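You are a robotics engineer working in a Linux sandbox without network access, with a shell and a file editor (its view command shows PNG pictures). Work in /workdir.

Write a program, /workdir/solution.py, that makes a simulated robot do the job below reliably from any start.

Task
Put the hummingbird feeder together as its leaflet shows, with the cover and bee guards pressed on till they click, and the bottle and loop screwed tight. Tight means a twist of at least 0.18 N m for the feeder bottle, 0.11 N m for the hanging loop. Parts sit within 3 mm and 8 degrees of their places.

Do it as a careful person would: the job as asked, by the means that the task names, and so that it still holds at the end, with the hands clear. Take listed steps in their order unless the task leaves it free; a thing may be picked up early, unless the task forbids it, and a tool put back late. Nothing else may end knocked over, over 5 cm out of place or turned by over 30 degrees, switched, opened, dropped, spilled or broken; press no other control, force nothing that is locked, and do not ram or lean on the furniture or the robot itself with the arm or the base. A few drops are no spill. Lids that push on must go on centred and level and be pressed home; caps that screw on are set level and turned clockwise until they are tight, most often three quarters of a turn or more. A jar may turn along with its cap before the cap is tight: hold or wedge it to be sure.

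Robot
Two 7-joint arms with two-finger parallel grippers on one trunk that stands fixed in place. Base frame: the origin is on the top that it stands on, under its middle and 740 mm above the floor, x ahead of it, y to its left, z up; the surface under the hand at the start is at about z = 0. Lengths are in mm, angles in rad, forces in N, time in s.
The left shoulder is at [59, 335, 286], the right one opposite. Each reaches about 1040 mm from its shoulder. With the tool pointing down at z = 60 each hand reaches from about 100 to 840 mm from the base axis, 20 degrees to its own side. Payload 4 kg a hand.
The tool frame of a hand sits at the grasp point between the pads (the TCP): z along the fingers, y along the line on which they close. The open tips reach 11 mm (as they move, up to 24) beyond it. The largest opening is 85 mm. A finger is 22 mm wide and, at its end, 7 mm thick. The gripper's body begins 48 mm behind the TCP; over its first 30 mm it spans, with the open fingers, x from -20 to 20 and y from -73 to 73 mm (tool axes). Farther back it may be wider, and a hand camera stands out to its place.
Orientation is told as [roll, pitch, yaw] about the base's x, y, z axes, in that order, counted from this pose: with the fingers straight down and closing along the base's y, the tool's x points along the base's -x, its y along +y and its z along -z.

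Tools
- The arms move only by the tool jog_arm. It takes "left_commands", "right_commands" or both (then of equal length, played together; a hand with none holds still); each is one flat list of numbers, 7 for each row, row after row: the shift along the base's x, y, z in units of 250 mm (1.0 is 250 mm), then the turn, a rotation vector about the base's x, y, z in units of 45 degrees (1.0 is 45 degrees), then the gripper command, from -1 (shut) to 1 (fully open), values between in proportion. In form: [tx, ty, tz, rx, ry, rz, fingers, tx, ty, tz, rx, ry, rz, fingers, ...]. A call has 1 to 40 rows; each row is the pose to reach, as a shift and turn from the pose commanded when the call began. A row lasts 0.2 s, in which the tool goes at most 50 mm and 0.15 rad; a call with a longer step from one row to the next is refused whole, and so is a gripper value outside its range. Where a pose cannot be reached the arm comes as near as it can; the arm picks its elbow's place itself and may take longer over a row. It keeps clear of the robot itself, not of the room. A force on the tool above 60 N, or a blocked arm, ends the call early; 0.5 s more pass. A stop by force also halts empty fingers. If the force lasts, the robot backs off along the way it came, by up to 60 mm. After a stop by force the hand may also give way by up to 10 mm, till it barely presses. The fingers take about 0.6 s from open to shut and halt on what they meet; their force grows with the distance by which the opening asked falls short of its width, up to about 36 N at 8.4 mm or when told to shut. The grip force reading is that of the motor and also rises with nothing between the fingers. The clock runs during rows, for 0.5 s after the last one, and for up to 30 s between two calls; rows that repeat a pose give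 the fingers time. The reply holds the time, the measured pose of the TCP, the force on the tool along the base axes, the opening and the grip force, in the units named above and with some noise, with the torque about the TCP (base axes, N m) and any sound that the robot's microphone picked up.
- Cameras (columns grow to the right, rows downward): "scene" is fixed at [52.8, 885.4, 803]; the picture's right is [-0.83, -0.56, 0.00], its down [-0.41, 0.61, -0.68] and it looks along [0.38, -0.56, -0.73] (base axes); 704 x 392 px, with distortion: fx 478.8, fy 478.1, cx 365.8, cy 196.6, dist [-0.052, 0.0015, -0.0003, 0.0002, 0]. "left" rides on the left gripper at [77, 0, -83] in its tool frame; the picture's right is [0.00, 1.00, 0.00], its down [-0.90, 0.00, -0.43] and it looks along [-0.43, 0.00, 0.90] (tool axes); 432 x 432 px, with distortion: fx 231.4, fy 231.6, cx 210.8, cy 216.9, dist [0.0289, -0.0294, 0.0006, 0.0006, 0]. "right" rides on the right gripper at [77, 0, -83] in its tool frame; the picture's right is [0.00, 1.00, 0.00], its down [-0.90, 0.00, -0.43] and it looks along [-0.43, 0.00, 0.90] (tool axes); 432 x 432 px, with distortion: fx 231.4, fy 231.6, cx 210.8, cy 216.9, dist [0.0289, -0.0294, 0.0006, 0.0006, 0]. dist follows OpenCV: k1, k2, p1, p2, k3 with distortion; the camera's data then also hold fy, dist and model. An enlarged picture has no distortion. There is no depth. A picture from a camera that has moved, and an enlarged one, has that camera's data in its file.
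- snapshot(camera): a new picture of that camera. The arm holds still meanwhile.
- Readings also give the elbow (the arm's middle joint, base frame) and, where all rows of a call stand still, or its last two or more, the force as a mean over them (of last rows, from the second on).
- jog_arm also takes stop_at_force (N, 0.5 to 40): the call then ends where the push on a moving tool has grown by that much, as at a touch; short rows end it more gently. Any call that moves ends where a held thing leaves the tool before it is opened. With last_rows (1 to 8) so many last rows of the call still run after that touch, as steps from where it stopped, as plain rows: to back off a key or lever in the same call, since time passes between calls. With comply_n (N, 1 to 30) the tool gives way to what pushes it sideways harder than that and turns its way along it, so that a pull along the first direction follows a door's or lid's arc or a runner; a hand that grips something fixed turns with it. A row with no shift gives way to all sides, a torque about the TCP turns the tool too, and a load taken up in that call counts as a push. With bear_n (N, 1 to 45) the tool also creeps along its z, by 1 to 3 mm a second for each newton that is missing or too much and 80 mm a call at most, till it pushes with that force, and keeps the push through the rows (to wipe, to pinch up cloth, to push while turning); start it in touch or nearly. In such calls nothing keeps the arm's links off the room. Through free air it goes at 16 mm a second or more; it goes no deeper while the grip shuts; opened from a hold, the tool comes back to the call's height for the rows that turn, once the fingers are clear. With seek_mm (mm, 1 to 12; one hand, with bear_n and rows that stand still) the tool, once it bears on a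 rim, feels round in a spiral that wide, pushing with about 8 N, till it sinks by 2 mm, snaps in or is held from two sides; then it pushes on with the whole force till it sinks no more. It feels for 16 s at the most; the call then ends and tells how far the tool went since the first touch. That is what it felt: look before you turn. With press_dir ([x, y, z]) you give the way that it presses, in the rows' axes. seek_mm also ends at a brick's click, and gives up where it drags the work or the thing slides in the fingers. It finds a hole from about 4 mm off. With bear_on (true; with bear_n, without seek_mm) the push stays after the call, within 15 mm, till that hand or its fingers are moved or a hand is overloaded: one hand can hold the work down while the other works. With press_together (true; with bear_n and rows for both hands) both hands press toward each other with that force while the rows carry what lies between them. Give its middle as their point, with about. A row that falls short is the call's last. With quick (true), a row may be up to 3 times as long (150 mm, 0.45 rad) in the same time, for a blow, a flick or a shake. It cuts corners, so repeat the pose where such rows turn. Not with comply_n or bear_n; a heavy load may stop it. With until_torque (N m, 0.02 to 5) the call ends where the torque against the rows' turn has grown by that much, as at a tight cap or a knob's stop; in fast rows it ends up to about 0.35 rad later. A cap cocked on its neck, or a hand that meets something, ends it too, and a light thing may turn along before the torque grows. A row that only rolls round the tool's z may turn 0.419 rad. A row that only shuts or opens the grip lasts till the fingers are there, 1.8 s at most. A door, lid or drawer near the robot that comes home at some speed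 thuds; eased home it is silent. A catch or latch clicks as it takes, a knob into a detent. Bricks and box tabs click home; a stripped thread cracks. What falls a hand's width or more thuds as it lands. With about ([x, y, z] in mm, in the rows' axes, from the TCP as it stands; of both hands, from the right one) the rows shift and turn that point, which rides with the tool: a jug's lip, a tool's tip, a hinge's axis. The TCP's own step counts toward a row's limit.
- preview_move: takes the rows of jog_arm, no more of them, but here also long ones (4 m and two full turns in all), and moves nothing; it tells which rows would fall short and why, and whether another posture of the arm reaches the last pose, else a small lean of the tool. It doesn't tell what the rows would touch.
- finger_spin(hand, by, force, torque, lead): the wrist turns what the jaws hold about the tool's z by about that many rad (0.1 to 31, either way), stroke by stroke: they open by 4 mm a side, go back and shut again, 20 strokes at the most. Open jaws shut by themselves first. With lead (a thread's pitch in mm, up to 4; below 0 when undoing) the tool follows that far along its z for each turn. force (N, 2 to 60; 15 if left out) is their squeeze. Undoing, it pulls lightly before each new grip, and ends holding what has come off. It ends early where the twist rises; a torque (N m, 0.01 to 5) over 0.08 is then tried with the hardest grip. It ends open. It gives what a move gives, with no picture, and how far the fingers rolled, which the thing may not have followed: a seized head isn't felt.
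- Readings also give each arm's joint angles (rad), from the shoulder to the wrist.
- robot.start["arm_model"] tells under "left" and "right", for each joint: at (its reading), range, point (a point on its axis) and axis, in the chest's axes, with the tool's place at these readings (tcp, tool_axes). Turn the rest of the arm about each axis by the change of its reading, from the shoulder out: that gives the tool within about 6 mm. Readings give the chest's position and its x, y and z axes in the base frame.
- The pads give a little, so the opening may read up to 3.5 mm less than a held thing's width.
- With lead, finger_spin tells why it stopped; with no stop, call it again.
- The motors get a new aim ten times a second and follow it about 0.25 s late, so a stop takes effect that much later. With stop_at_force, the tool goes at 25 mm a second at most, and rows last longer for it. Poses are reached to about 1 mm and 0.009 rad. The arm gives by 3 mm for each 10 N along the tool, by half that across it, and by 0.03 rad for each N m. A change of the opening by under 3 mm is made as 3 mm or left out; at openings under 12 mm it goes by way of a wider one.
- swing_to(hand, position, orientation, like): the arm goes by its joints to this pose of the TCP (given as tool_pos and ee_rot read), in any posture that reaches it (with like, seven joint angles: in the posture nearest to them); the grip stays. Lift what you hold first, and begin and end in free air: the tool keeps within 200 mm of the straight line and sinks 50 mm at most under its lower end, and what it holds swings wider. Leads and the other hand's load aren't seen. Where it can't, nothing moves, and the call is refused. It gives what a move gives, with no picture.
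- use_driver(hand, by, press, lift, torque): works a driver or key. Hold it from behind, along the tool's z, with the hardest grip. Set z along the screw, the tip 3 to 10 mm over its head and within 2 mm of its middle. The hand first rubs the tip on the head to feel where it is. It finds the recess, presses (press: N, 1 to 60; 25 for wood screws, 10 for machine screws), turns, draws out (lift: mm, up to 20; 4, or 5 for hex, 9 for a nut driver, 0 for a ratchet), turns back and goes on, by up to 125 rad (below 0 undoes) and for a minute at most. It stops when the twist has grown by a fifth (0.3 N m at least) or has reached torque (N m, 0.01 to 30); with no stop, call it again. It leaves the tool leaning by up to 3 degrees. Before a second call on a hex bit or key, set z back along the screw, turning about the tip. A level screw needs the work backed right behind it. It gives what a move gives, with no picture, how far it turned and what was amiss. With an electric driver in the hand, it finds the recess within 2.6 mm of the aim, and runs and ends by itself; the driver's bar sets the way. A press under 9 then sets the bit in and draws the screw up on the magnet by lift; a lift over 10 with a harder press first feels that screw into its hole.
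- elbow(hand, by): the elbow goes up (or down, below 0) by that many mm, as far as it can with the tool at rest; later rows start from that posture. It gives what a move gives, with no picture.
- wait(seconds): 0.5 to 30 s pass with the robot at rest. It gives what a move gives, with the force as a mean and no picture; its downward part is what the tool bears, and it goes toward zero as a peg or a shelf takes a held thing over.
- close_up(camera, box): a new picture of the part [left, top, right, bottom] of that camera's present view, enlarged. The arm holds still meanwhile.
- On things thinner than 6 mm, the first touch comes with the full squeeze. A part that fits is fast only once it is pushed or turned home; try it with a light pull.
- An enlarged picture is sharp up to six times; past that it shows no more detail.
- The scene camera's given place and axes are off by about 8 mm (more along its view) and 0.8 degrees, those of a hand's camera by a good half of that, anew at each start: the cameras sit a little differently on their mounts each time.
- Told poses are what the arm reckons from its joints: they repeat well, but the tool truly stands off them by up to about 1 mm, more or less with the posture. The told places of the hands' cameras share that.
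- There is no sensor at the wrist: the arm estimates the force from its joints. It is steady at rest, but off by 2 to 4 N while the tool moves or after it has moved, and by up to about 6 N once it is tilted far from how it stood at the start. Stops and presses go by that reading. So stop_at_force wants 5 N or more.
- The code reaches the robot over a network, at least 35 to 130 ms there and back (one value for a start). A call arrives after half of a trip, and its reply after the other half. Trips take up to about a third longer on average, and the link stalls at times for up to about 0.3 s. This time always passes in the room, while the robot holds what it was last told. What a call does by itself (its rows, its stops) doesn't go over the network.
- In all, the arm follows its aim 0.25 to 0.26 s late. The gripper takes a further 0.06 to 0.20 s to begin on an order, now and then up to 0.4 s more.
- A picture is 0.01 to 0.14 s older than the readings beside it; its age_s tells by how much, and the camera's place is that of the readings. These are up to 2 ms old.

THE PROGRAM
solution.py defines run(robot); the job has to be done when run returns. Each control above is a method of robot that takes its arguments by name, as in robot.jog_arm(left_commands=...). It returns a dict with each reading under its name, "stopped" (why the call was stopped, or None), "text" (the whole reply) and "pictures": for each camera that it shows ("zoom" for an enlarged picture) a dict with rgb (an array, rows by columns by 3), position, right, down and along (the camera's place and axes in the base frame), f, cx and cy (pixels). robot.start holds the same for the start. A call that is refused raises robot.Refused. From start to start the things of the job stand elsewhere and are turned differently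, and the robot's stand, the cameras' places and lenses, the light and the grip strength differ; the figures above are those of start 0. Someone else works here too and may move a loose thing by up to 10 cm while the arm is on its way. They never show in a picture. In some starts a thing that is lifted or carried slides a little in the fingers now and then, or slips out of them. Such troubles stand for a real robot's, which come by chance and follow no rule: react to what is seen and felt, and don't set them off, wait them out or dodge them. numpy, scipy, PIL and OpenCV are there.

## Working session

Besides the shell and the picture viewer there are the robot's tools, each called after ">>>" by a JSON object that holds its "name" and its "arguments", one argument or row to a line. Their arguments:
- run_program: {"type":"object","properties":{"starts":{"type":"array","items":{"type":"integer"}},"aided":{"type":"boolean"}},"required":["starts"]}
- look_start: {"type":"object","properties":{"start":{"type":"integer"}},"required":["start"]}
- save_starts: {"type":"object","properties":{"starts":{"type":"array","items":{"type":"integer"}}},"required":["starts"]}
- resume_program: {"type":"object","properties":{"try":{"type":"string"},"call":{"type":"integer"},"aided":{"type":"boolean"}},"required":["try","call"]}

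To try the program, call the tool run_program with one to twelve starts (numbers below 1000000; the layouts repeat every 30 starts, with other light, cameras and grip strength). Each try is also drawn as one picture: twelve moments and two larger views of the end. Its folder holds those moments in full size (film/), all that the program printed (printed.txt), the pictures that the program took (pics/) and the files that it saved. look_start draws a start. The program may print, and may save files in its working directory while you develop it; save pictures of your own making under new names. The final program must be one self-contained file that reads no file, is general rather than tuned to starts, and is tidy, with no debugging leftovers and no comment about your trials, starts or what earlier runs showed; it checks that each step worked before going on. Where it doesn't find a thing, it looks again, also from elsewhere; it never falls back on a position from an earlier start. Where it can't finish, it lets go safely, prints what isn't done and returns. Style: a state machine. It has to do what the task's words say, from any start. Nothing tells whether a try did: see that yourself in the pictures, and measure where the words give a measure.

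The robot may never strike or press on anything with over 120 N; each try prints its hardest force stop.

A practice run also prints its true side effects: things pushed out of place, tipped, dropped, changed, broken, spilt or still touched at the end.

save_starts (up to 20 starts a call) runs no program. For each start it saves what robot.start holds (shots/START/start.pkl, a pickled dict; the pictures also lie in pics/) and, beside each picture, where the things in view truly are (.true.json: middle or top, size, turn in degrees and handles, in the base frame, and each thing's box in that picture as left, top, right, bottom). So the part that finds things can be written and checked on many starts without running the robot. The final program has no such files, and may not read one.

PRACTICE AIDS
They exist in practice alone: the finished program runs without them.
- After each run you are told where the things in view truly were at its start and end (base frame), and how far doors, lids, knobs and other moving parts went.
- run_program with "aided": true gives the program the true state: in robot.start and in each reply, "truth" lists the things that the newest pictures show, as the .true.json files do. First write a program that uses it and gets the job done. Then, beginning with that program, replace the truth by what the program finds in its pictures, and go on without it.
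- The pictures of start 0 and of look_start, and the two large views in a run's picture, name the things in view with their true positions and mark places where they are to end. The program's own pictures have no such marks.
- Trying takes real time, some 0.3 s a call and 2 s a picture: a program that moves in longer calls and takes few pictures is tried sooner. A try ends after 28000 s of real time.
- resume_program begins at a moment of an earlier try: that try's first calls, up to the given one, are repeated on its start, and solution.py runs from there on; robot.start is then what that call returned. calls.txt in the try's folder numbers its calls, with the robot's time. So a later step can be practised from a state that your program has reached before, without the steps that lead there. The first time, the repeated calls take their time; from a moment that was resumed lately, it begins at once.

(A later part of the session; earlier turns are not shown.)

>>> {"name": "run_program", "arguments": {
  "starts": [120,121,122,123,124,125,126,127,128,129]
}}

```text
start 120: the program ran to its end; ended at 923 s after 612 calls; force stops 0; side effects: none; picture: runs/062_start120/film.png
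truly, at the start (base frame, mm): feeder basin middle [289.0, 342.0, 12.0], turned -92.0 degrees; perch ring middle [263.0, 168.0, 12.0], turned -84.0 degrees; feeder flower middle [351.0, 486.0, 5.0], turned -149.0 degrees; feeder flower middle [408.0, 285.0, 5.0], turned -116.0 degrees; feeder flower middle [521.0, 35.0, 5.0], turned 140.0 degrees; feeder flower middle [542.0, 130.0, 5.0], turned 59.0 degrees; ant moat middle [479.0, 519.0, 11.0], turned -110.0 degrees; feeder cover middle [196.0, 485.0, 17.0], turned -93.0 degrees; bee guard middle [406.0, 542.0, 7.0], turned 133.0 degrees; bee guard middle [406.0, 386.0, 7.0], turned -103.0 degrees; bee guard middle [496.0, 330.0, 7.0], turned 160.0 degrees; bee guard middle [382.0, 170.0, 7.0], turned -14.0 degrees; feeder bottle middle [407.0, 631.0, 28.0], turned 27.0 degrees; hanging loop middle [461.0, 219.0, 10.0], turned 10.0 degrees; sealing ring middle [385.0, -20.0, 5.0], turned -90.0 degrees; feeder leaflet middle [634.0, 460.0, 133.0], turned -90.0 degrees
truly, at the end (base frame, mm): feeder basin middle [397.0, 394.0, 12.0], turned -18.0 degrees; perch ring middle [398.0, 394.0, 26.0], turned 26.0 degrees; feeder flower middle [360.0, 375.0, 33.0], turned 135.0 degrees; feeder flower middle [417.0, 358.0, 33.0], turned 77.0 degrees; feeder flower middle [378.0, 430.0, 33.0], turned -10.0 degrees; feeder flower middle [433.0, 413.0, 33.0], turned -108.0 degrees; ant moat middle [398.0, 394.0, 160.0], turned -26.0 degrees; feeder cover middle [397.0, 394.0, 34.0], turned -62.0 degrees; bee guard middle [361.0, 375.0, 42.0], turned 11.0 degrees; bee guard middle [416.0, 358.0, 42.0], turned 43.0 degrees; bee guard middle [433.0, 413.0, 42.0], turned 161.0 degrees; bee guard middle [378.0, 430.0,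 42.0], turned -91.0 degrees; feeder bottle middle [397.0, 394.0, 110.0], turned 18.0 degrees; hanging loop middle [397.0, 394.0, 192.0], turned -143.0 degrees; feeder leaflet middle [634.0, 460.0, 133.0], turned -90.0 degrees
truly, parts that move: spinner crank turns from 0 (shut) to 360 (open) degrees: 0 at the start, 0 to 0 on the way, 0 at the end
the basin is in place
the cover has clicked
the cover is in place
fetch: the perch ring is not where it was
the perch ring is in place
the flower is in place
the flower is in place
the flower is in place
the flower is in place
the bee guard has clicked
the bee guard is in place
the bee guard has clicked
the bee guard is in place
the bee guard has clicked
the bee guard is in place
the bee guard has clicked
the bee guard is in place
the bottle is tight at 0.40 N m
the bottle is in place
the ant moat is in place
the hanging loop is tight at 0.27 N m
the hanging loop is in place
the feeder is put together

start 121: the program ran to its end; ended at 1067 s after 678 calls; force stops 0; side effects: none; picture: runs/062_start121/film.png
truly, at the start (base frame, mm): feeder basin middle [278.0, 245.0, 12.0], turned -95.0 degrees; perch ring middle [208.0, 34.0, 12.0], turned -136.0 degrees; feeder flower middle [456.0, 348.0, 5.0], turned -178.0 degrees; feeder flower middle [436.0, 237.0, 5.0], turned -91.0 degrees; feeder flower middle [605.0, 40.0, 5.0], turned 87.0 degrees; feeder flower middle [393.0, 190.0, 5.0], turned 87.0 degrees; ant moat middle [382.0, 381.0, 11.0], turned -59.0 degrees; feeder cover middle [211.0, 422.0, 17.0], turned -88.0 degrees; bee guard middle [377.0, 65.0, 7.0], turned 34.0 degrees; bee guard middle [460.0, -9.0, 7.0], turned 129.0 degrees; bee guard middle [546.0, 28.0, 7.0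], turned -18.0 degrees; bee guard middle [426.0, 94.0, 7.0], turned 123.0 degrees; feeder bottle middle [422.0, 515.0, 28.0], turned -35.0 degrees; hanging loop middle [461.0, 418.0, 10.0], turned 24.0 degrees; salad oil bottle middle [770.0, -70.0, 259.0], turned 170.0 degrees; sealing ring middle [385.0, -120.0, 5.0], turned -90.0 degrees
truly, at the end (base frame, mm): perch ring middle [351.0, 144.0, 26.0], turned 22.0 degrees; feeder flower middle [334.0, 181.0, 33.0], turned -37.0 degrees; feeder flower middle [368.0, 105.0, 33.0], turned -21.0 degrees; feeder flower middle [313.0, 126.0, 33.0], turned -115.0 degrees; feeder flower middle [389.0, 160.0, 33.0], turned -18.0 degrees; ant moat middle [350.0, 143.0, 160.0], turned 156.0 degrees; feeder cover middle [351.0, 143.0, 34.0], turned 24.0 degrees; bee guard middle [388.0, 160.0, 42.0], turned 62.0 degrees; bee guard middle [334.0, 181.0, 42.0], turned 32.0 degrees; bee guard middle [367.0, 106.0, 42.0], turned -13.0 degrees; bee guard middle [313.0, 127.0, 42.0], turned 166.0 degrees; feeder bottle middle [351.0, 143.0, 110.0], turned 75.0 degrees; hanging loop middle [351.0, 143.0, 192.0], turned -30.0 degrees; sealing ring middle [385.0, -120.0, 5.0], turned -90.0 degrees; feeder leaflet middle [634.0, 360.0, 133.0], turned -90.0 degrees
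truly, parts that move: spinner crank turns from 0 (shut) to 360 (open) degrees: 0 at the start, 0 to 0 on the way, 0 at the end
the basin is in place
the cover has clicked
the cover is in place
the perch ring is in place
the flower is in place
the flower is in place
mount: the flower has slipped out of the fingers
the flower is in place
the flower is in place
the bee guard has clicked
the bee guard is in place
the bee guard has clicked
the bee guard is in place
the bee guard has clicked
the bee guard is in place
the bee guard has clicked
the bee guard is in place
the bottle is tight at 0.40 N m
the bottle is in place
the ant moat is in place
the hanging loop is tight at 0.26 N m
the hanging loop is in place
the feeder is put together

start 122: the program ran to its end; ended at 861 s after 590 calls; force stops 0; side effects: none; picture: runs/062_start122/film.png
truly, at the start (base frame, mm): feeder basin middle [284.0, 186.0, 12.0], turned -97.0 degrees; perch ring middle [194.0, -33.0, 12.0], turned -90.0 degrees; feeder flower middle [358.0, 337.0, 5.0], turned 18.0 degrees; feeder flower middle [476.0, -23.0, 5.0], turned 132.0 degrees; feeder flower middle [184.0, 225.0, 5.0], turned 88.0 degrees; feeder flower middle [442.0, -116.0, 5.0], turned 60.0 degrees; ant moat middle [394.0, 202.0, 11.0], turned 162.0 degrees; feeder cover middle [215.0, 354.0, 17.0], turned -153.0 degrees; bee guard middle [338.0, -107.0, 7.0], turned -94.0 degrees; bee guard middle [464.0, 321.0, 7.0], turned 158.0 degrees; bee guard middle [538.0, -24.0, 7.0], turned 177.0 degrees; bee guard middle [445.0, -222.0, 7.0], turned 35.0 degrees; feeder bottle middle [398.0, 416.0, 28.0], turned 3.0 degrees; hanging loop middle [383.0, 39.0, 10.0], turned -147.0 degrees; feeder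 leaflet middle [634.0, 260.0, 133.0], turned -90.0 degrees; sealing ring middle [385.0, -220.0, 5.0], turned -90.0 degrees
truly, at the end (base frame, mm): feeder basin middle [405.0, 79.0, 12.0], turned -168.0 degrees; perch ring middle [405.0, 78.0, 26.0], turned -90.0 degrees; feeder flower middle [405.0, 38.0, 33.0], turned -179.0 degrees; feeder flower middle [364.0, 78.0, 33.0], turned 148.0 degrees; feeder flower middle [446.0, 79.0, 33.0], turned -83.0 degrees; feeder flower middle [404.0, 119.0, 33.0], turned -88.0 degrees; ant moat middle [405.0, 78.0, 160.0], turned 116.0 degrees; feeder cover middle [405.0, 79.0, 34.0], turned 91.0 degrees; bee guard middle [404.0, 120.0, 42.0], turned 118.0 degrees; bee guard middle [446.0, 79.0, 42.0], turned -50.0 degrees; bee guard middle [364.0, 78.0, 42.0], turned -17.0 degrees; bee guard middle [406.0, 38.0, 42.0], turned -71.0 degrees; feeder bottle middle [405.0, 79.0, 110.0], turned -172.0 degrees; hanging loop middle [405.0, 79.0, 192.0], turned -120.0 degrees; feeder leaflet middle [634.0, 260.0, 133.0], turned -90.0 degrees; sealing ring middle [385.0, -220.0, 5.0], turned -90.0 degrees
truly, parts that move: spinner crank turns from 0 (shut) to 360 (open) degrees: 0 at the start, 0 to 0 on the way, 0 at the end
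the basin is in place
the cover has clicked
the cover is in place
the perch ring is in place
the flower is in place
the flower is in place
the flower is in place
the flower is in place
the bee guard has clicked
the bee guard is in place
the bee guard has clicked
the bee guard is in place
the bee guard has clicked
the bee guard is in place
the bee guard has clicked
the bee guard is in place
the bottle is tight at 0.37 N m
the bottle is in place
the ant moat is in place
the hanging loop is tight at 0.24 N m
the hanging loop is in place
the feeder is put together

start 123: the program ran to its end; ended at 913 s after 583 calls; force stops 0; side effects: none; picture: runs/062_start123/film.png
truly, at the start (base frame, mm): feeder basin middle [239.0, 306.0, 12.0], turned 95.0 degrees; perch ring middle [239.0, 146.0, 12.0], turned -90.0 degrees; feeder flower middle [362.0, 276.0, 5.0], turned 102.0 degrees; feeder flower middle [382.0, 341.0, 5.0], turned 155.0 degrees; feeder flower middle [359.0, 18.0, 5.0], turned -29.0 degrees; feeder flower middle [479.0, -33.0, 5.0], turned -90.0 degrees; ant moat middle [366.0, 175.0, 11.0], turned 127.0 degrees; feeder cover middle [162.0, 475.0, 17.0], turned 120.0 degrees; bee guard middle [301.0, 409.0, 7.0], turned 35.0 degrees; bee guard middle [410.0, 5.0, 7.0], turned 158.0 degrees; bee guard middle [447.0, 227.0, 7.0], turned -72.0 degrees; bee guard middle [417.0, 107.0, 7.0], turned 5.0 degrees; feeder bottle middle [376.0, 462.0, 28.0], turned -90.0 degrees; hanging loop middle [164.0, 11.0, 10.0], turned 117.0 degrees; sealing ring middle [335.0, -70.0, 5.0], turned -90.0 degrees; medium fountain tier middle [360.0, -170.0, 14.0], turned -90.0 degrees
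truly, at the end (base frame, mm): feeder basin middle [389.0, 112.0, 12.0], turned -105.0 degrees; perch ring middle [389.0, 112.0, 26.0], turned 113.0 degrees; feeder flower middle [406.0, 75.0, 33.0], turned 158.0 degrees; feeder flower middle [371.0, 149.0, 33.0], turned -163.0 degrees; feeder flower middle [426.0, 131.0, 33.0], turned 100.0 degrees; feeder flower middle [353.0, 95.0, 33.0], turned 10.0 degrees; ant moat middle [389.0, 112.0, 160.0], turned 25.0 degrees; feeder cover middle [389.0, 112.0, 34.0], turned -155.0 degrees; bee guard middle [352.0, 95.0, 42.0], turned -87.0 degrees; bee guard middle [426.0, 130.0, 42.0], turned -88.0 degrees; bee guard middle [406.0, 75.0, 42.0], turned 86.0 degrees; bee guard middle [372.0, 150.0, 42.0], turned 0.0 degrees; feeder bottle middle [389.0, 112.0, 110.0], turned 95.0 degrees; hanging loop middle [389.0, 112.0, 192.0], turned -9.0 degrees; salad oil bottle middle [720.0, -20.0, 259.0], turned 170.0 degrees; sealing ring middle [335.0, -70.0, 5.0], turned -90.0 degrees
truly, parts that move: spinner crank turns from 0 (shut) to 360 (open) degrees: 0 at the start, 0 to 0 on the way, 0 at the end
the basin is in place
the cover has clicked
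the cover is in place
the perch ring is in place
the flower is in place
the flower is in place
the flower is in place
the flower is in place
the bee guard has clicked
the bee guard is in place
the bee guard has clicked
the bee guard is in place
the bee guard has clicked
the bee guard is in place
the bee guard has clicked
the bee guard is in place
the bottle is tight at 0.34 N m
the bottle is in place
the ant moat is in place
the hanging loop is tight at 0.27 N m
the hanging loop is in place
the feeder is put together

start 124: the program ran to its end; ended at 898 s after 583 calls; force stops 0; side effects: none; picture: runs/062_start124/film.png
truly, at the start (base frame, mm): feeder basin middle [317.0, 371.0, 12.0], turned -143.0 degrees; perch ring middle [214.0, 157.0, 12.0], turned 163.0 degrees; feeder flower middle [445.0, 462.0, 5.0], turned -158.0 degrees; feeder flower middle [365.0, 480.0, 5.0], turned 88.0 degrees; feeder flower middle [147.0, 429.0, 5.0], turned 174.0 degrees; feeder flower middle [426.0, 108.0, 5.0], turned 93.0 degrees; ant moat middle [462.0, 299.0, 11.0], turned -78.0 degrees; feeder cover middle [172.0, 567.0, 17.0], turned 32.0 degrees; bee guard middle [197.0, 353.0, 7.0], turned 86.0 degrees; bee guard middle [495.0, 204.0, 7.0], turned 149.0 degrees; bee guard middle [386.0, 185.0, 7.0], turned 37.0 degrees; bee guard middle [470.0, 142.0, 7.0], turned 63.0 degrees; feeder bottle middle [425.0, 597.0, 28.0], turned -175.0 degrees; hanging loop middle [342.0, 155.0, 10.0], turned -178.0 degrees; feeder leaflet middle [627.0, 447.0, 133.0], turned -93.0 degrees; sealing ring middle [385.0, -20.0, 5.0], turned -90.0 degrees
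truly, at the end (base frame, mm): feeder basin middle [541.0, 50.0, 12.0], turned -42.0 degrees; perch ring middle [541.0, 50.0, 26.0], turned -5.0 degrees; feeder flower middle [538.0, 8.0, 33.0], turned -162.0 degrees; feeder flower middle [500.0, 53.0, 33.0], turned 84.0 degrees; feeder flower middle [544.0, 92.0, 33.0], turned 31.0 degrees; feeder flower middle [582.0, 47.0, 33.0], turned -91.0 degrees; ant moat middle [541.0, 50.0, 160.0], turned 170.0 degrees; feeder cover middle [541.0, 50.0, 34.0], turned 86.0 degrees; bee guard middle [543.0, 91.0, 42.0], turned -21.0 degrees; bee guard middle [500.0, 52.0, 42.0], turned -124.0 degrees; bee guard middle [582.0, 47.0, 42.0], turned 4.0 degrees; bee guard middle [538.0, 9.0, 42.0], turned 30.0 degrees; feeder bottle middle [541.0, 50.0, 110.0], turned 57.0 degrees; hanging loop middle [541.0, 50.0, 192.0], turned 171.0 degrees; lid middle [770.0, 30.0, 354.0], turned 170.0 degrees; salad oil bottle middle [770.0, 30.0, 259.0], turned 170.0 degrees
truly, parts that move: spinner crank turns from 0 (shut) to 360 (open) degrees: 0 at the start, 0 to 0 on the way, 0 at the end
the basin is in place
the cover has clicked
the cover is in place
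the perch ring is in place
the flower is in place
the flower is in place
the flower is in place
the flower is in place
the bee guard has clicked
the bee guard is in place
the bee guard has clicked
the bee guard is in place
the bee guard has clicked
the bee guard is in place
the bee guard has clicked
the bee guard is in place
the bottle is tight at 0.39 N m
the bottle is in place
the ant moat is in place
the hanging loop is tight at 0.25 N m
the hanging loop is in place
the feeder is put together

start 125: the program ran to its end; ended at 901 s after 598 calls; force stops 0; side effects: none; picture: runs/062_start125/film.png
truly, at the start (base frame, mm): feeder basin middle [295.0, 261.0, 12.0], turned -78.0 degrees; perch ring middle [247.0, 73.0, 12.0], turned -97.0 degrees; feeder flower middle [459.0, -31.0, 5.0], turned 158.0 degrees; feeder flower middle [259.0, 381.0, 5.0], turned 153.0 degrees; feeder flower middle [536.0, 74.0, 5.0], turned 146.0 degrees; feeder flower middle [459.0, 234.0, 5.0], turned 133.0 degrees; ant moat middle [411.0, 344.0, 11.0], turned -114.0 degrees; feeder cover middle [158.0, 469.0, 17.0], turned 3.0 degrees; bee guard middle [389.0, 438.0, 7.0], turned 140.0 degrees; bee guard middle [148.0, 310.0, 7.0], turned -53.0 degrees; bee guard middle [466.0, 19.0, 7.0], turned -82.0 degrees; bee guard middle [226.0, -38.0, 7.0], turned -174.0 degrees; feeder bottle middle [477.0, 476.0, 28.0], turned 100.0 degrees; hanging loop middle [488.0, 138.0, 10.0], turned 119.0 degrees; salad oil bottle middle [770.0, -70.0, 259.0], turned 170.0 degrees; sealing ring middle [385.0, -120.0, 5.0], turned -90.0 degrees
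truly, at the end (base frame, mm): feeder basin middle [366.0, 184.0, 12.0], turned -163.0 degrees; perch ring middle [366.0, 184.0, 26.0], turned -148.0 degrees; feeder flower middle [344.0, 218.0, 33.0], turned 12.0 degrees; feeder flower middle [389.0, 149.0, 33.0], turned -144.0 degrees; feeder flower middle [332.0, 160.0, 33.0], turned -105.0 degrees; feeder flower middle [400.0, 207.0, 33.0], turned -26.0 degrees; ant moat middle [366.0, 184.0, 160.0], turned -53.0 degrees; feeder cover middle [366.0, 184.0, 34.0], turned -146.0 degrees; bee guard middle [400.0, 207.0, 42.0], turned -64.0 degrees; bee guard middle [343.0, 218.0, 42.0], turned -93.0 degrees; bee guard middle [389.0, 150.0, 42.0], turned -156.0 degrees; bee guard middle [332.0, 161.0, 42.0], turned -19.0 degrees; feeder bottle middle [366.0, 184.0, 110.0], turned -155.0 degrees; hanging loop middle [366.0, 184.0, 192.0], turned 3.0 degrees; feeder leaflet middle [635.0, 348.0, 133.0], turned -91.0 degrees; sealing ring middle [385.0, -120.0, 5.0], turned -90.0 degrees
truly, parts that move: spinner crank turns from 0 (shut) to 360 (open) degrees: 0 at the start, 0 to 0 on the way, 0 at the end
the basin is in place
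the cover has clicked
the cover is in place
the perch ring is in place
the flower is in place
the flower is in place
the flower is in place
the flower is in place
the bee guard has clicked
the bee guard is in place
the bee guard has clicked
the bee guard is in place
the bee guard has clicked
the bee guard is in place
the bee guard has clicked
the bee guard is in place
the bottle is tight at 0.34 N m
the bottle is in place
the ant moat is in place
the hanging loop is tight at 0.27 N m
the hanging loop is in place
the feeder is put together

start 126: the program ran to its end; ended at 1004 s after 676 calls; force stops 0; side effects: none; picture: runs/062_start126/film.png
truly, at the start (base frame, mm): feeder basin middle [319.0, 373.0, 12.0], turned -75.0 degrees; perch ring middle [205.0, 182.0, 12.0], turned 172.0 degrees; feeder flower middle [213.0, 349.0, 5.0], turned 130.0 degrees; feeder flower middle [433.0, 85.0, 5.0], turned -34.0 degrees; feeder flower middle [470.0, 182.0, 5.0], turned -127.0 degrees; feeder flower middle [634.0, 196.0, 5.0], turned 179.0 degrees; ant moat middle [440.0, 265.0, 11.0], turned -123.0 degrees; feeder cover middle [143.0, 476.0, 17.0], turned 98.0 degrees; bee guard middle [315.0, 548.0, 7.0], turned -19.0 degrees; bee guard middle [442.0, 330.0, 7.0], turned -10.0 degrees; bee guard middle [385.0, 61.0, 7.0], turned 52.0 degrees; bee guard middle [417.0, 137.0, 7.0], turned 17.0 degrees; feeder bottle middle [425.0, 582.0, 28.0], turned -79.0 degrees; hanging loop middle [455.0, 448.0, 10.0], turned 102.0 degrees; feeder leaflet middle [631.0, 456.0, 133.0], turned -91.0 degrees; sealing ring middle [385.0, -20.0, 5.0], turned -90.0 degrees
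truly, at the end (base frame, mm): feeder basin middle [373.0, 170.0, 12.0], turned 78.0 degrees; perch ring middle [374.0, 170.0, 26.0], turned 28.0 degrees; feeder flower middle [393.0, 134.0, 33.0], turned -147.0 degrees; feeder flower middle [353.0, 205.0, 33.0], turned -32.0 degrees; feeder flower middle [338.0, 148.0, 33.0], turned -96.0 degrees; feeder flower middle [408.0, 191.0, 33.0], turned 165.0 degrees; ant moat middle [373.0, 170.0, 160.0], turned 129.0 degrees; feeder cover middle [373.0, 170.0, 34.0], turned -150.0 degrees; bee guard middle [338.0, 149.0, 42.0], turned 30.0 degrees; bee guard middle [394.0, 134.0, 42.0], turned 66.0 degrees; bee guard middle [353.0, 205.0, 42.0], turned -84.0 degrees; bee guard middle [409.0, 190.0, 42.0], turned 123.0 degrees; feeder bottle middle [373.0, 170.0, 110.0], turned 119.0 degrees; hanging loop middle [373.0, 170.0, 192.0], turned 179.0 degrees; sealing ring middle [385.0, -20.0, 5.0], turned -90.0 degrees; fountain bowl middle [265.0, -85.0, 14.0], turned -90.0 degrees
truly, parts that move: spinner crank turns from 0 (shut) to 360 (open) degrees: 0 at the start, 0 to 0 on the way, 0 at the end
the basin is in place
mount: the cover does not go into its place
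the cover has clicked
the cover is in place
the perch ring is in place
the flower is in place
the flower is in place
the flower is in place
the flower is in place
the bee guard has clicked
the bee guard is in place
the bee guard has clicked
the bee guard is in place
the bee guard has clicked
the bee guard is in place
the bee guard has clicked
the bee guard is in place
the bottle is tight at 0.35 N m
the bottle is in place
the ant moat is in place
the hanging loop is tight at 0.24 N m
the hanging loop is in place
the feeder is put together

start 127: the program ran to its end; ended at 880 s after 593 calls; force stops 0; side effects: none; picture: runs/062_start127/film.png
truly, at the start (base frame, mm): feeder basin middle [335.0, 245.0, 12.0], turned -59.0 degrees; perch ring middle [208.0, 26.0, 12.0], turned -31.0 degrees; feeder flower middle [483.0, 110.0, 5.0], turned 58.0 degrees; feeder flower middle [369.0, 410.0, 5.0], turned -95.0 degrees; feeder flower middle [527.0, -73.0, 5.0], turned -176.0 degrees; feeder flower middle [474.0, 42.0, 5.0], turned -36.0 degrees; ant moat middle [466.0, 374.0, 11.0], turned 75.0 degrees; feeder cover middle [193.0, 453.0, 17.0], turned 49.0 degrees; bee guard middle [185.0, 169.0, 7.0], turned -94.0 degrees; bee guard middle [498.0, 443.0, 7.0], turned 20.0 degrees; bee guard middle [539.0, 103.0, 7.0], turned -147.0 degrees; bee guard middle [539.0, 6.0, 7.0], turned -71.0 degrees; feeder bottle middle [398.0, 518.0, 28.0], turned -41.0 degrees; hanging loop middle [487.0, 266.0, 10.0], turned 105.0 degrees; sealing ring middle [385.0, -120.0, 5.0], turned -90.0 degrees; fountain bowl middle [265.0, -185.0, 14.0], turned -90.0 degrees
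truly, at the end (base frame, mm): feeder basin middle [409.0, 153.0, 12.0], turned 55.0 degrees; perch ring middle [408.0, 153.0, 26.0], turned 91.0 degrees; feeder flower middle [447.0, 168.0, 33.0], turned -70.0 degrees; feeder flower middle [424.0, 116.0, 33.0], turned 82.0 degrees; feeder flower middle [392.0, 192.0, 33.0], turned 149.0 degrees; feeder flower middle [370.0, 137.0, 33.0], turned -90.0 degrees; ant moat middle [409.0, 153.0, 160.0], turned -40.0 degrees; feeder cover middle [409.0, 153.0, 34.0], turned 112.0 degrees; bee guard middle [424.0, 115.0, 42.0], turned 83.0 degrees; bee guard middle [393.0, 191.0, 42.0], turned 161.0 degrees; bee guard middle [371.0, 137.0, 42.0], turned -24.0 degrees; bee guard middle [446.0, 169.0, 42.0], turned 147.0 degrees; feeder bottle middle [409.0, 153.0, 110.0], turned 42.0 degrees; hanging loop middle [409.0, 153.0, 192.0], turned -1.0 degrees; feeder leaflet middle [634.0, 360.0, 133.0], turned -90.0 degrees; sealing ring middle [385.0, -120.0, 5.0], turned -90.0 degrees
truly, parts that move: spinner crank turns from 0 (shut) to 360 (open) degrees: 0 at the start, 0 to 0 on the way, 0 at the end
the basin is in place
the cover has clicked
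the cover is in place
the perch ring is in place
the flower is in place
the flower is in place
the flower is in place
the flower is in place
the bee guard has clicked
the bee guard is in place
the bee guard has clicked
the bee guard is in place
the bee guard has clicked
the bee guard is in place
the bee guard has clicked
the bee guard is in place
the bottle is tight at 0.33 N m
the bottle is in place
the ant moat is in place
the hanging loop is tight at 0.26 N m
the hanging loop is in place
the feeder is put together

start 128: the program ran to its end; ended at 1194 s after 729 calls; force stops 0; side effects: none; picture: runs/062_start128/film.png
truly, at the start (base frame, mm): feeder basin middle [252.0, 299.0, 12.0], turned -90.0 degrees; perch ring middle [164.0, 127.0, 12.0], turned -180.0 degrees; feeder flower middle [362.0, 41.0, 5.0], turned 81.0 degrees; feeder flower middle [188.0, 438.0, 5.0], turned 157.0 degrees; feeder flower middle [288.0, 135.0, 5.0], turned 42.0 degrees; feeder flower middle [496.0, 140.0, 5.0], turned 101.0 degrees; ant moat middle [375.0, 428.0, 11.0], turned -104.0 degrees; feeder cover middle [60.0, 451.0, 17.0], turned -88.0 degrees; bee guard middle [148.0, 356.0, 7.0], turned -96.0 degrees; bee guard middle [377.0, 122.0, 7.0], turned 167.0 degrees; bee guard middle [345.0, 86.0, 7.0], turned -70.0 degrees; bee guard middle [282.0, 14.0, 7.0], turned 73.0 degrees; feeder bottle middle [394.0, 309.0, 28.0], turned -136.0 degrees; hanging loop middle [433.0, -13.0, 10.0], turned -98.0 degrees; feeder leaflet middle [584.0, 410.0, 133.0], turned -90.0 degrees; sealing ring middle [335.0, -70.0, 5.0], turned -90.0 degrees
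truly, at the end (base frame, mm): feeder basin middle [504.0, 30.0, 12.0], turned -53.0 degrees; perch ring middle [504.0, 30.0, 26.0], turned -104.0 degrees; feeder flower middle [495.0, -11.0, 33.0], turned -170.0 degrees; feeder flower middle [512.0, 70.0, 33.0], turned 7.0 degrees; feeder flower middle [543.0, 22.0, 33.0], turned -164.0 degrees; feeder flower middle [463.0, 38.0, 33.0], turned -179.0 degrees; ant moat middle [504.0, 30.0, 160.0], turned 105.0 degrees; feeder cover middle [504.0, 30.0, 34.0], turned 168.0 degrees; bee guard middle [512.0, 70.0, 42.0], turned 159.0 degrees; bee guard middle [463.0, 38.0, 42.0], turned -35.0 degrees; bee guard middle [495.0, -10.0, 42.0], turned 115.0 degrees; bee guard middle [544.0, 22.0, 42.0], turned -113.0 degrees; feeder bottle middle [504.0, 30.0, 110.0], turned -37.0 degrees; hanging loop middle [504.0, 30.0, 192.0], turned 159.0 degrees; lid middle [720.0, -20.0, 354.0], turned 170.0 degrees; salad oil bottle middle [720.0, -20.0, 259.0], turned 170.0 degrees
truly, parts that move: spinner crank turns from 0 (shut) to 360 (open) degrees: 0 at the start, 0 to 0 on the way, 0 at the end
the basin is in place
mount: the left hand finds no clear pose within reach
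the cover has clicked
the cover is in place
fetch: the fingers did not get a good hold of the perch ring
the perch ring is in place
the flower is in place
the flower is in place
the flower is in place
the flower is in place
the bee guard has clicked
the bee guard is in place
the bee guard has clicked
the bee guard is in place
the bee guard has clicked
the bee guard is in place
the bee guard has clicked
the bee guard is in place
tighten: the right hand cannot get at the feeder
the bottle is tight at 0.40 N m
the bottle is in place
the ant moat is in place
the hanging loop is tight at 0.25 N m
the hanging loop is in place
the feeder is put together

start 129: the program ran to its end; ended at 974 s after 651 calls; force stops 0; side effects: none; picture: runs/062_start129/film.png
truly, at the start (base frame, mm): feeder basin middle [236.0, 313.0, 12.0], turned -117.0 degrees; perch ring middle [182.0, 116.0, 12.0], turned -137.0 degrees; feeder flower middle [471.0, 58.0, 5.0], turned 162.0 degrees; feeder flower middle [443.0, 2.0, 5.0], turned 106.0 degrees; feeder flower middle [382.0, 251.0, 5.0], turned 96.0 degrees; feeder flower middle [342.0, 158.0, 5.0], turned -61.0 degrees; ant moat middle [418.0, 440.0, 11.0], turned -114.0 degrees; feeder cover middle [131.0, 507.0, 17.0], turned 79.0 degrees; bee guard middle [399.0, 97.0, 7.0], turned 120.0 degrees; bee guard middle [350.0, 403.0, 7.0], turned 121.0 degrees; bee guard middle [371.0, -10.0, 7.0], turned -134.0 degrees; bee guard middle [336.0, 88.0, 7.0], turned -58.0 degrees; feeder bottle middle [304.0, 507.0, 28.0], turned 153.0 degrees; hanging loop middle [328.0, 592.0, 10.0], turned 94.0 degrees; feeder leaflet middle [584.0, 410.0, 133.0], turned -90.0 degrees; sealing ring middle [335.0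, -70.0, 5.0], turned -90.0 degrees
truly, at the end (base frame, mm): feeder basin middle [492.0, 29.0, 12.0], turned 46.0 degrees; perch ring middle [491.0, 29.0, 26.0], turned 83.0 degrees; feeder flower middle [495.0, 70.0, 33.0], turned 176.0 degrees; feeder flower middle [532.0, 26.0, 33.0], turned 125.0 degrees; feeder flower middle [450.0, 33.0, 33.0], turned 180.0 degrees; feeder flower middle [488.0, -11.0, 33.0], turned 53.0 degrees; ant moat middle [492.0, 29.0, 160.0], turned 85.0 degrees; feeder cover middle [492.0, 29.0, 34.0], turned 174.0 degrees; bee guard middle [496.0, 70.0, 42.0], turned 73.0 degrees; bee guard middle [451.0, 34.0, 42.0], turned -79.0 degrees; bee guard middle [533.0, 25.0, 42.0], turned 32.0 degrees; bee guard middle [488.0, -11.0, 42.0], turned 63.0 degrees; feeder bottle middle [492.0, 29.0, 110.0], turned 126.0 degrees; hanging loop middle [492.0, 29.0, 192.0], turned 6.0 degrees; salad oil bottle middle [720.0, -20.0, 259.0], turned 170.0 degrees; lettuce leaf middle [770.0, 85.0, 172.0], turned 5.0 degrees
truly, parts that move: spinner crank turns from 0 (shut) to 360 (open) degrees: 0 at the start, 0 to 0 on the way, 0 at the end
clear_way: the flower has slipped out of the fingers
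the basin is in place
the cover has clicked
the cover is in place
the perch ring is in place
the flower is in place
the flower is in place
the flower is in place
the flower is in place
the bee guard has clicked
the bee guard is in place
the bee guard has clicked
the bee guard is in place
the bee guard has clicked
the bee guard is in place
the bee guard has clicked
the bee guard is in place
the bottle is tight at 0.38 N m
the bottle is in place
the ant moat is in place
the hanging loop is tight at 0.30 N m
the hanging loop is in place
the feeder is put together
```

```bash
cd /workdir && cmp solution.py dev/clean_062.py && echo same && wc -l solution.py && python3 -m py_compile solution.py && grep -n -i -E "truth|open\(|pickle|imwrite|\.save\(|start [0-9]|trial|earlier run|debug" solution.py | head; ls runs | grep '^062'; ls runs/062_start121
```

```text
same
2205 solution.py
062_start120
062_start121
062_start122
062_start123
062_start124
062_start125
062_start126
062_start127
062_start128
062_start129
calls.txt
film
film.png
pics
printed.txt
solution.py
```

```bash
cd /workdir && for d in runs/062_start12*; do echo "== $d"; grep -i -E "slip|fell|drop|not |again|fail|twist|N m" $d/printed.txt | head -14; done
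```

```text
== runs/062_start120
fetch: the perch ring is not where it was
the bottle is tight at 0.40 N m
the hanging loop is tight at 0.27 N m
== runs/062_start121
mount: the flower has slipped out of the fingers
the bottle is tight at 0.40 N m
the hanging loop is tight at 0.26 N m
== runs/062_start122
the bottle is tight at 0.37 N m
the hanging loop is tight at 0.24 N m
== runs/062_start123
the bottle is tight at 0.34 N m
the hanging loop is tight at 0.27 N m
== runs/062_start124
the bottle is tight at 0.39 N m
the hanging loop is tight at 0.25 N m
== runs/062_start125
the bottle is tight at 0.34 N m
the hanging loop is tight at 0.27 N m
== runs/062_start126
mount: the cover does not go into its place
the bottle is tight at 0.35 N m
the hanging loop is tight at 0.24 N m
== runs/062_start127
the bottle is tight at 0.33 N m
the hanging loop is tight at 0.26 N m
== runs/062_start128
fetch: the fingers did not get a good hold of the perch ring
tighten: the right hand cannot get at the feeder
the bottle is tight at 0.40 N m
the hanging loop is tight at 0.25 N m
== runs/062_start129
clear_way: the flower has slipped out of the fingers
the bottle is tight at 0.38 N m
the hanging loop is tight at 0.30 N m
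```

View /workdir/runs/062_start121/film.png

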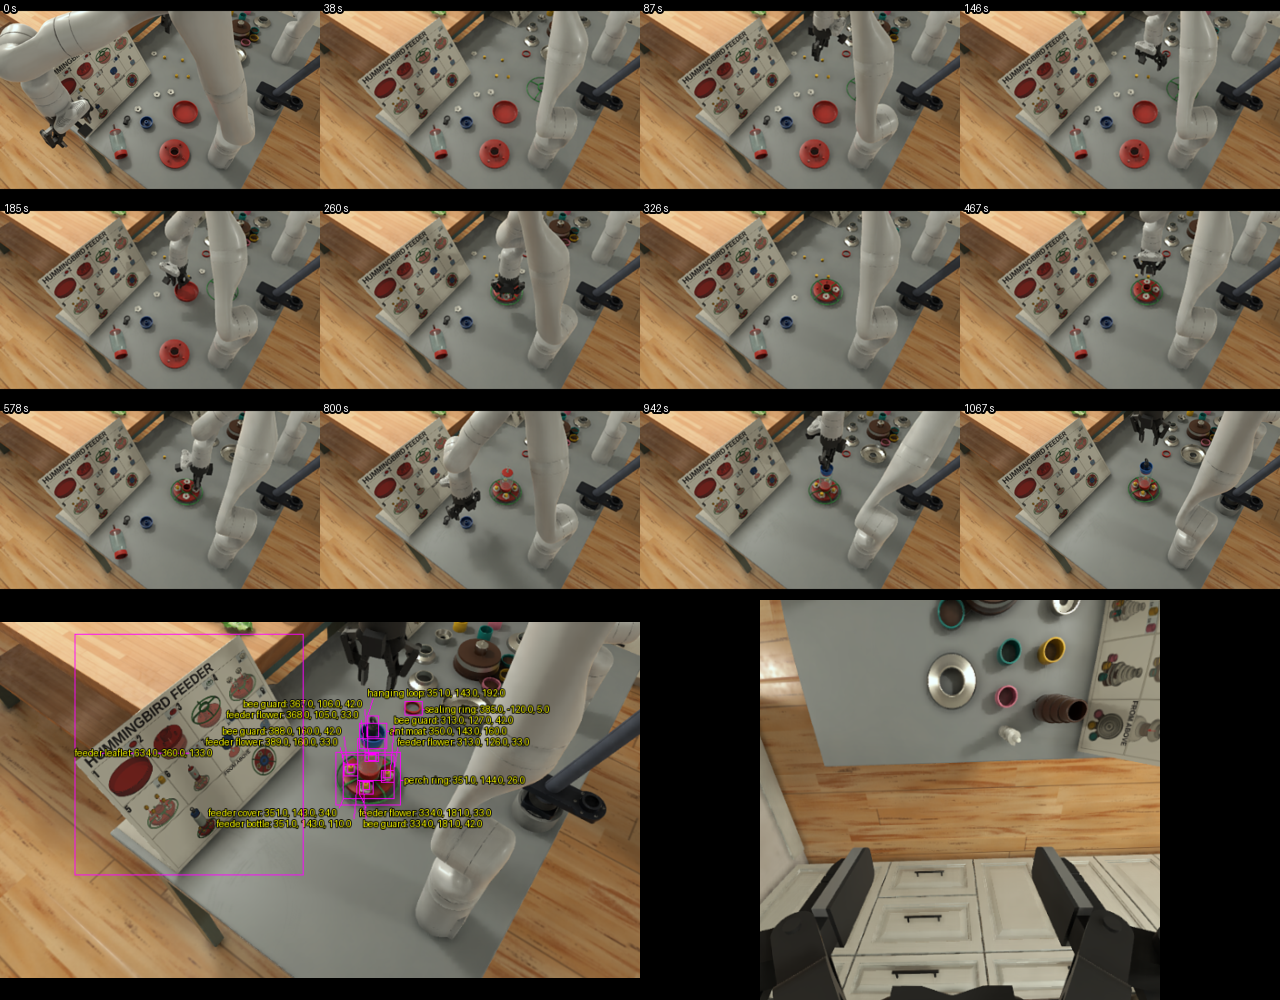

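View /workdir/runs/062_start128/film.png

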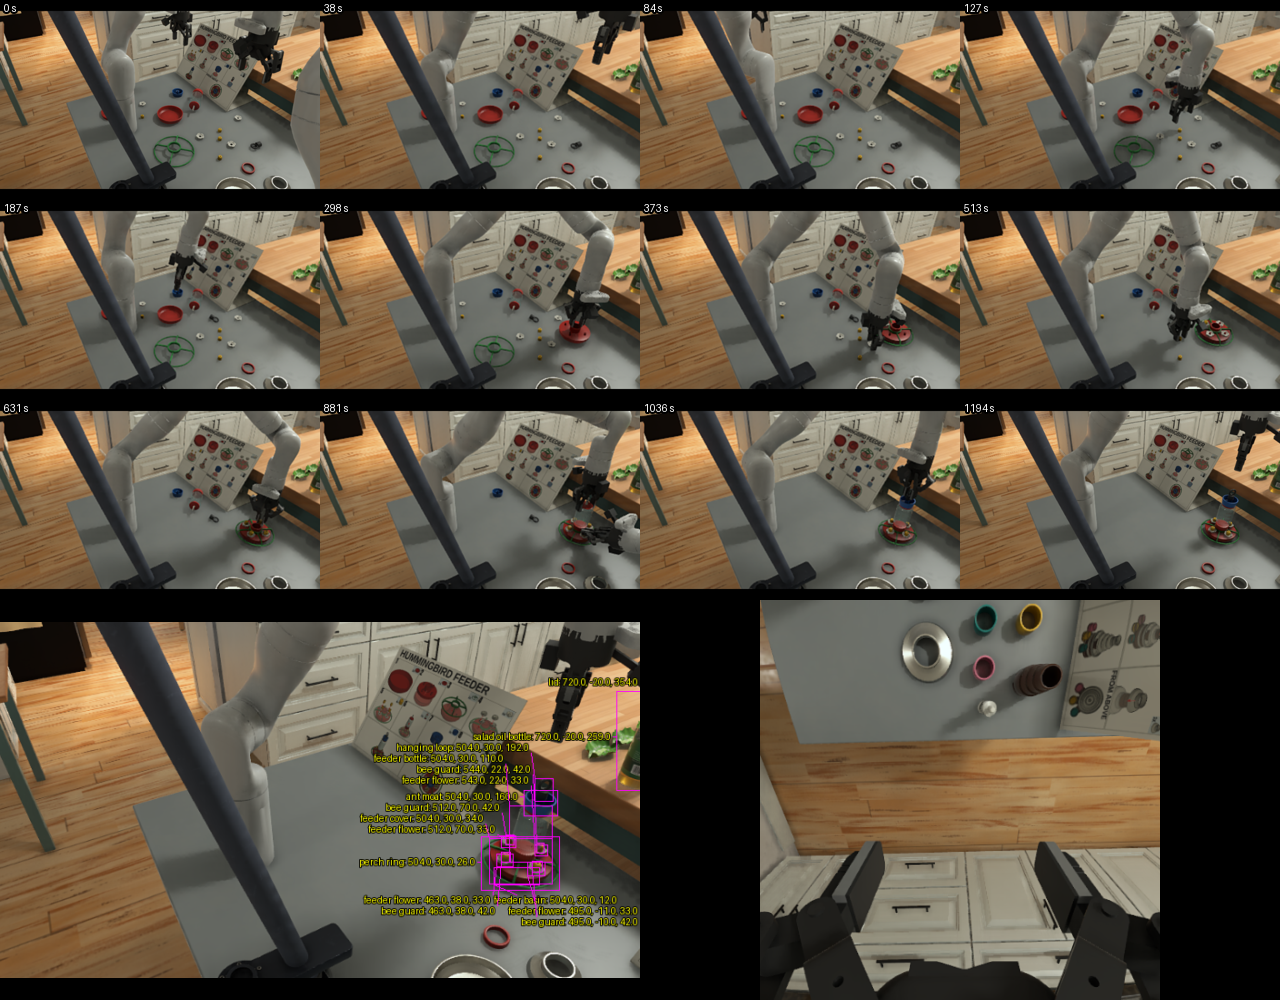

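View /workdir/runs/062_start129/film.png

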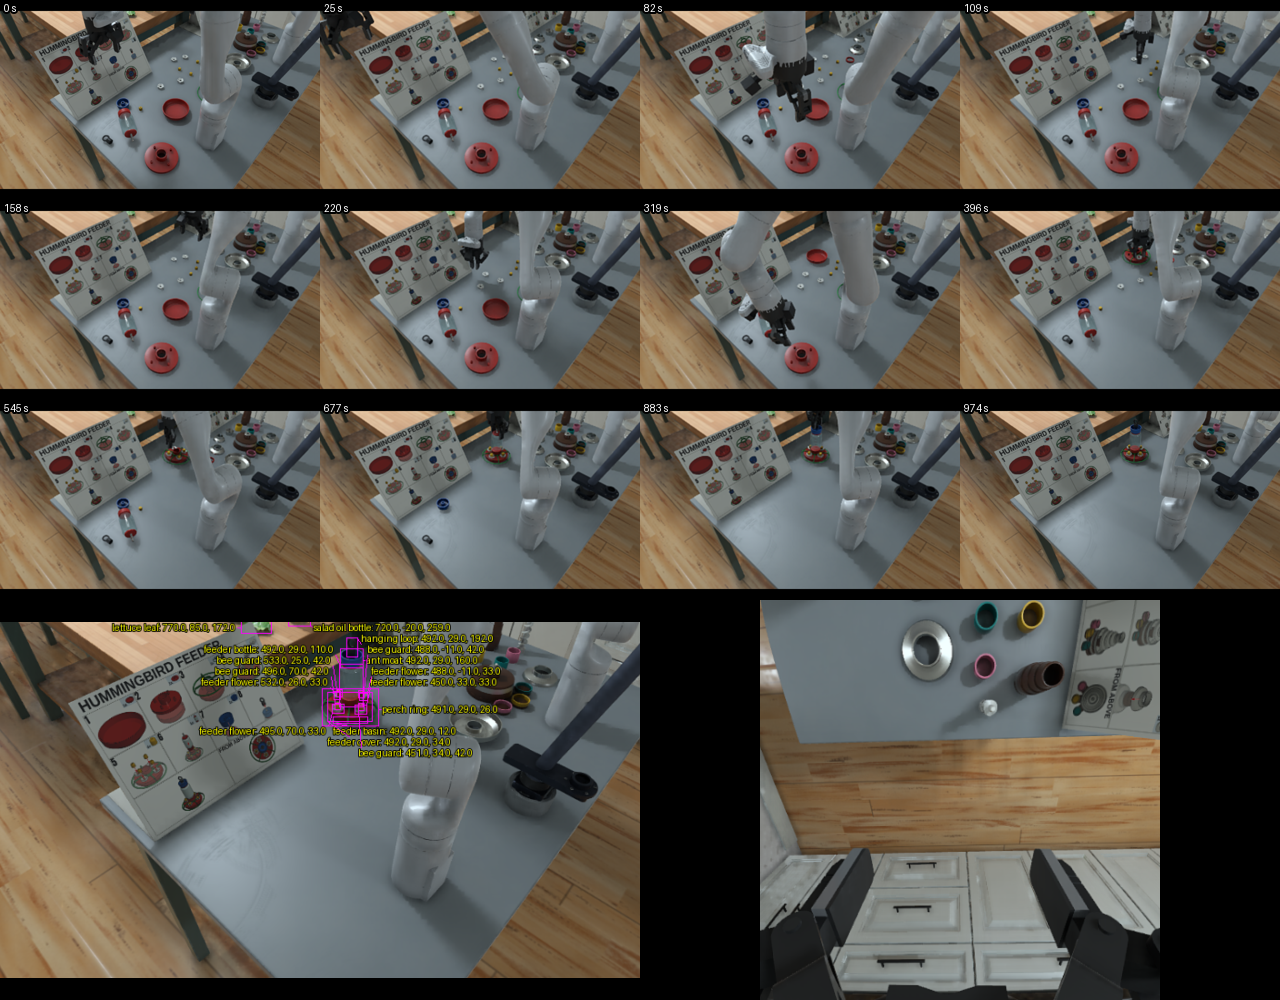

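View /workdir/runs/062_start126/film.png

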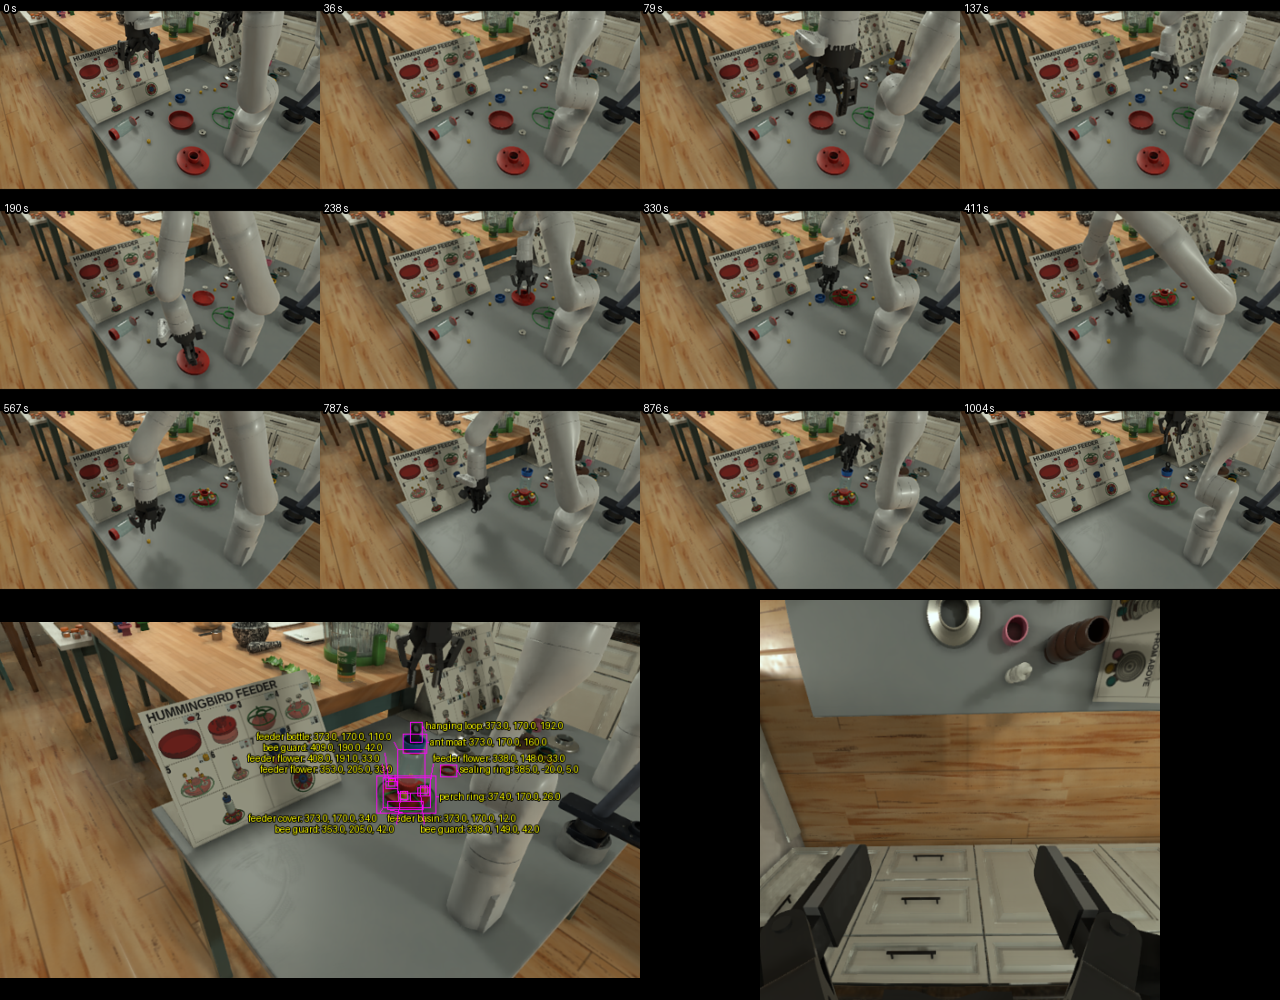

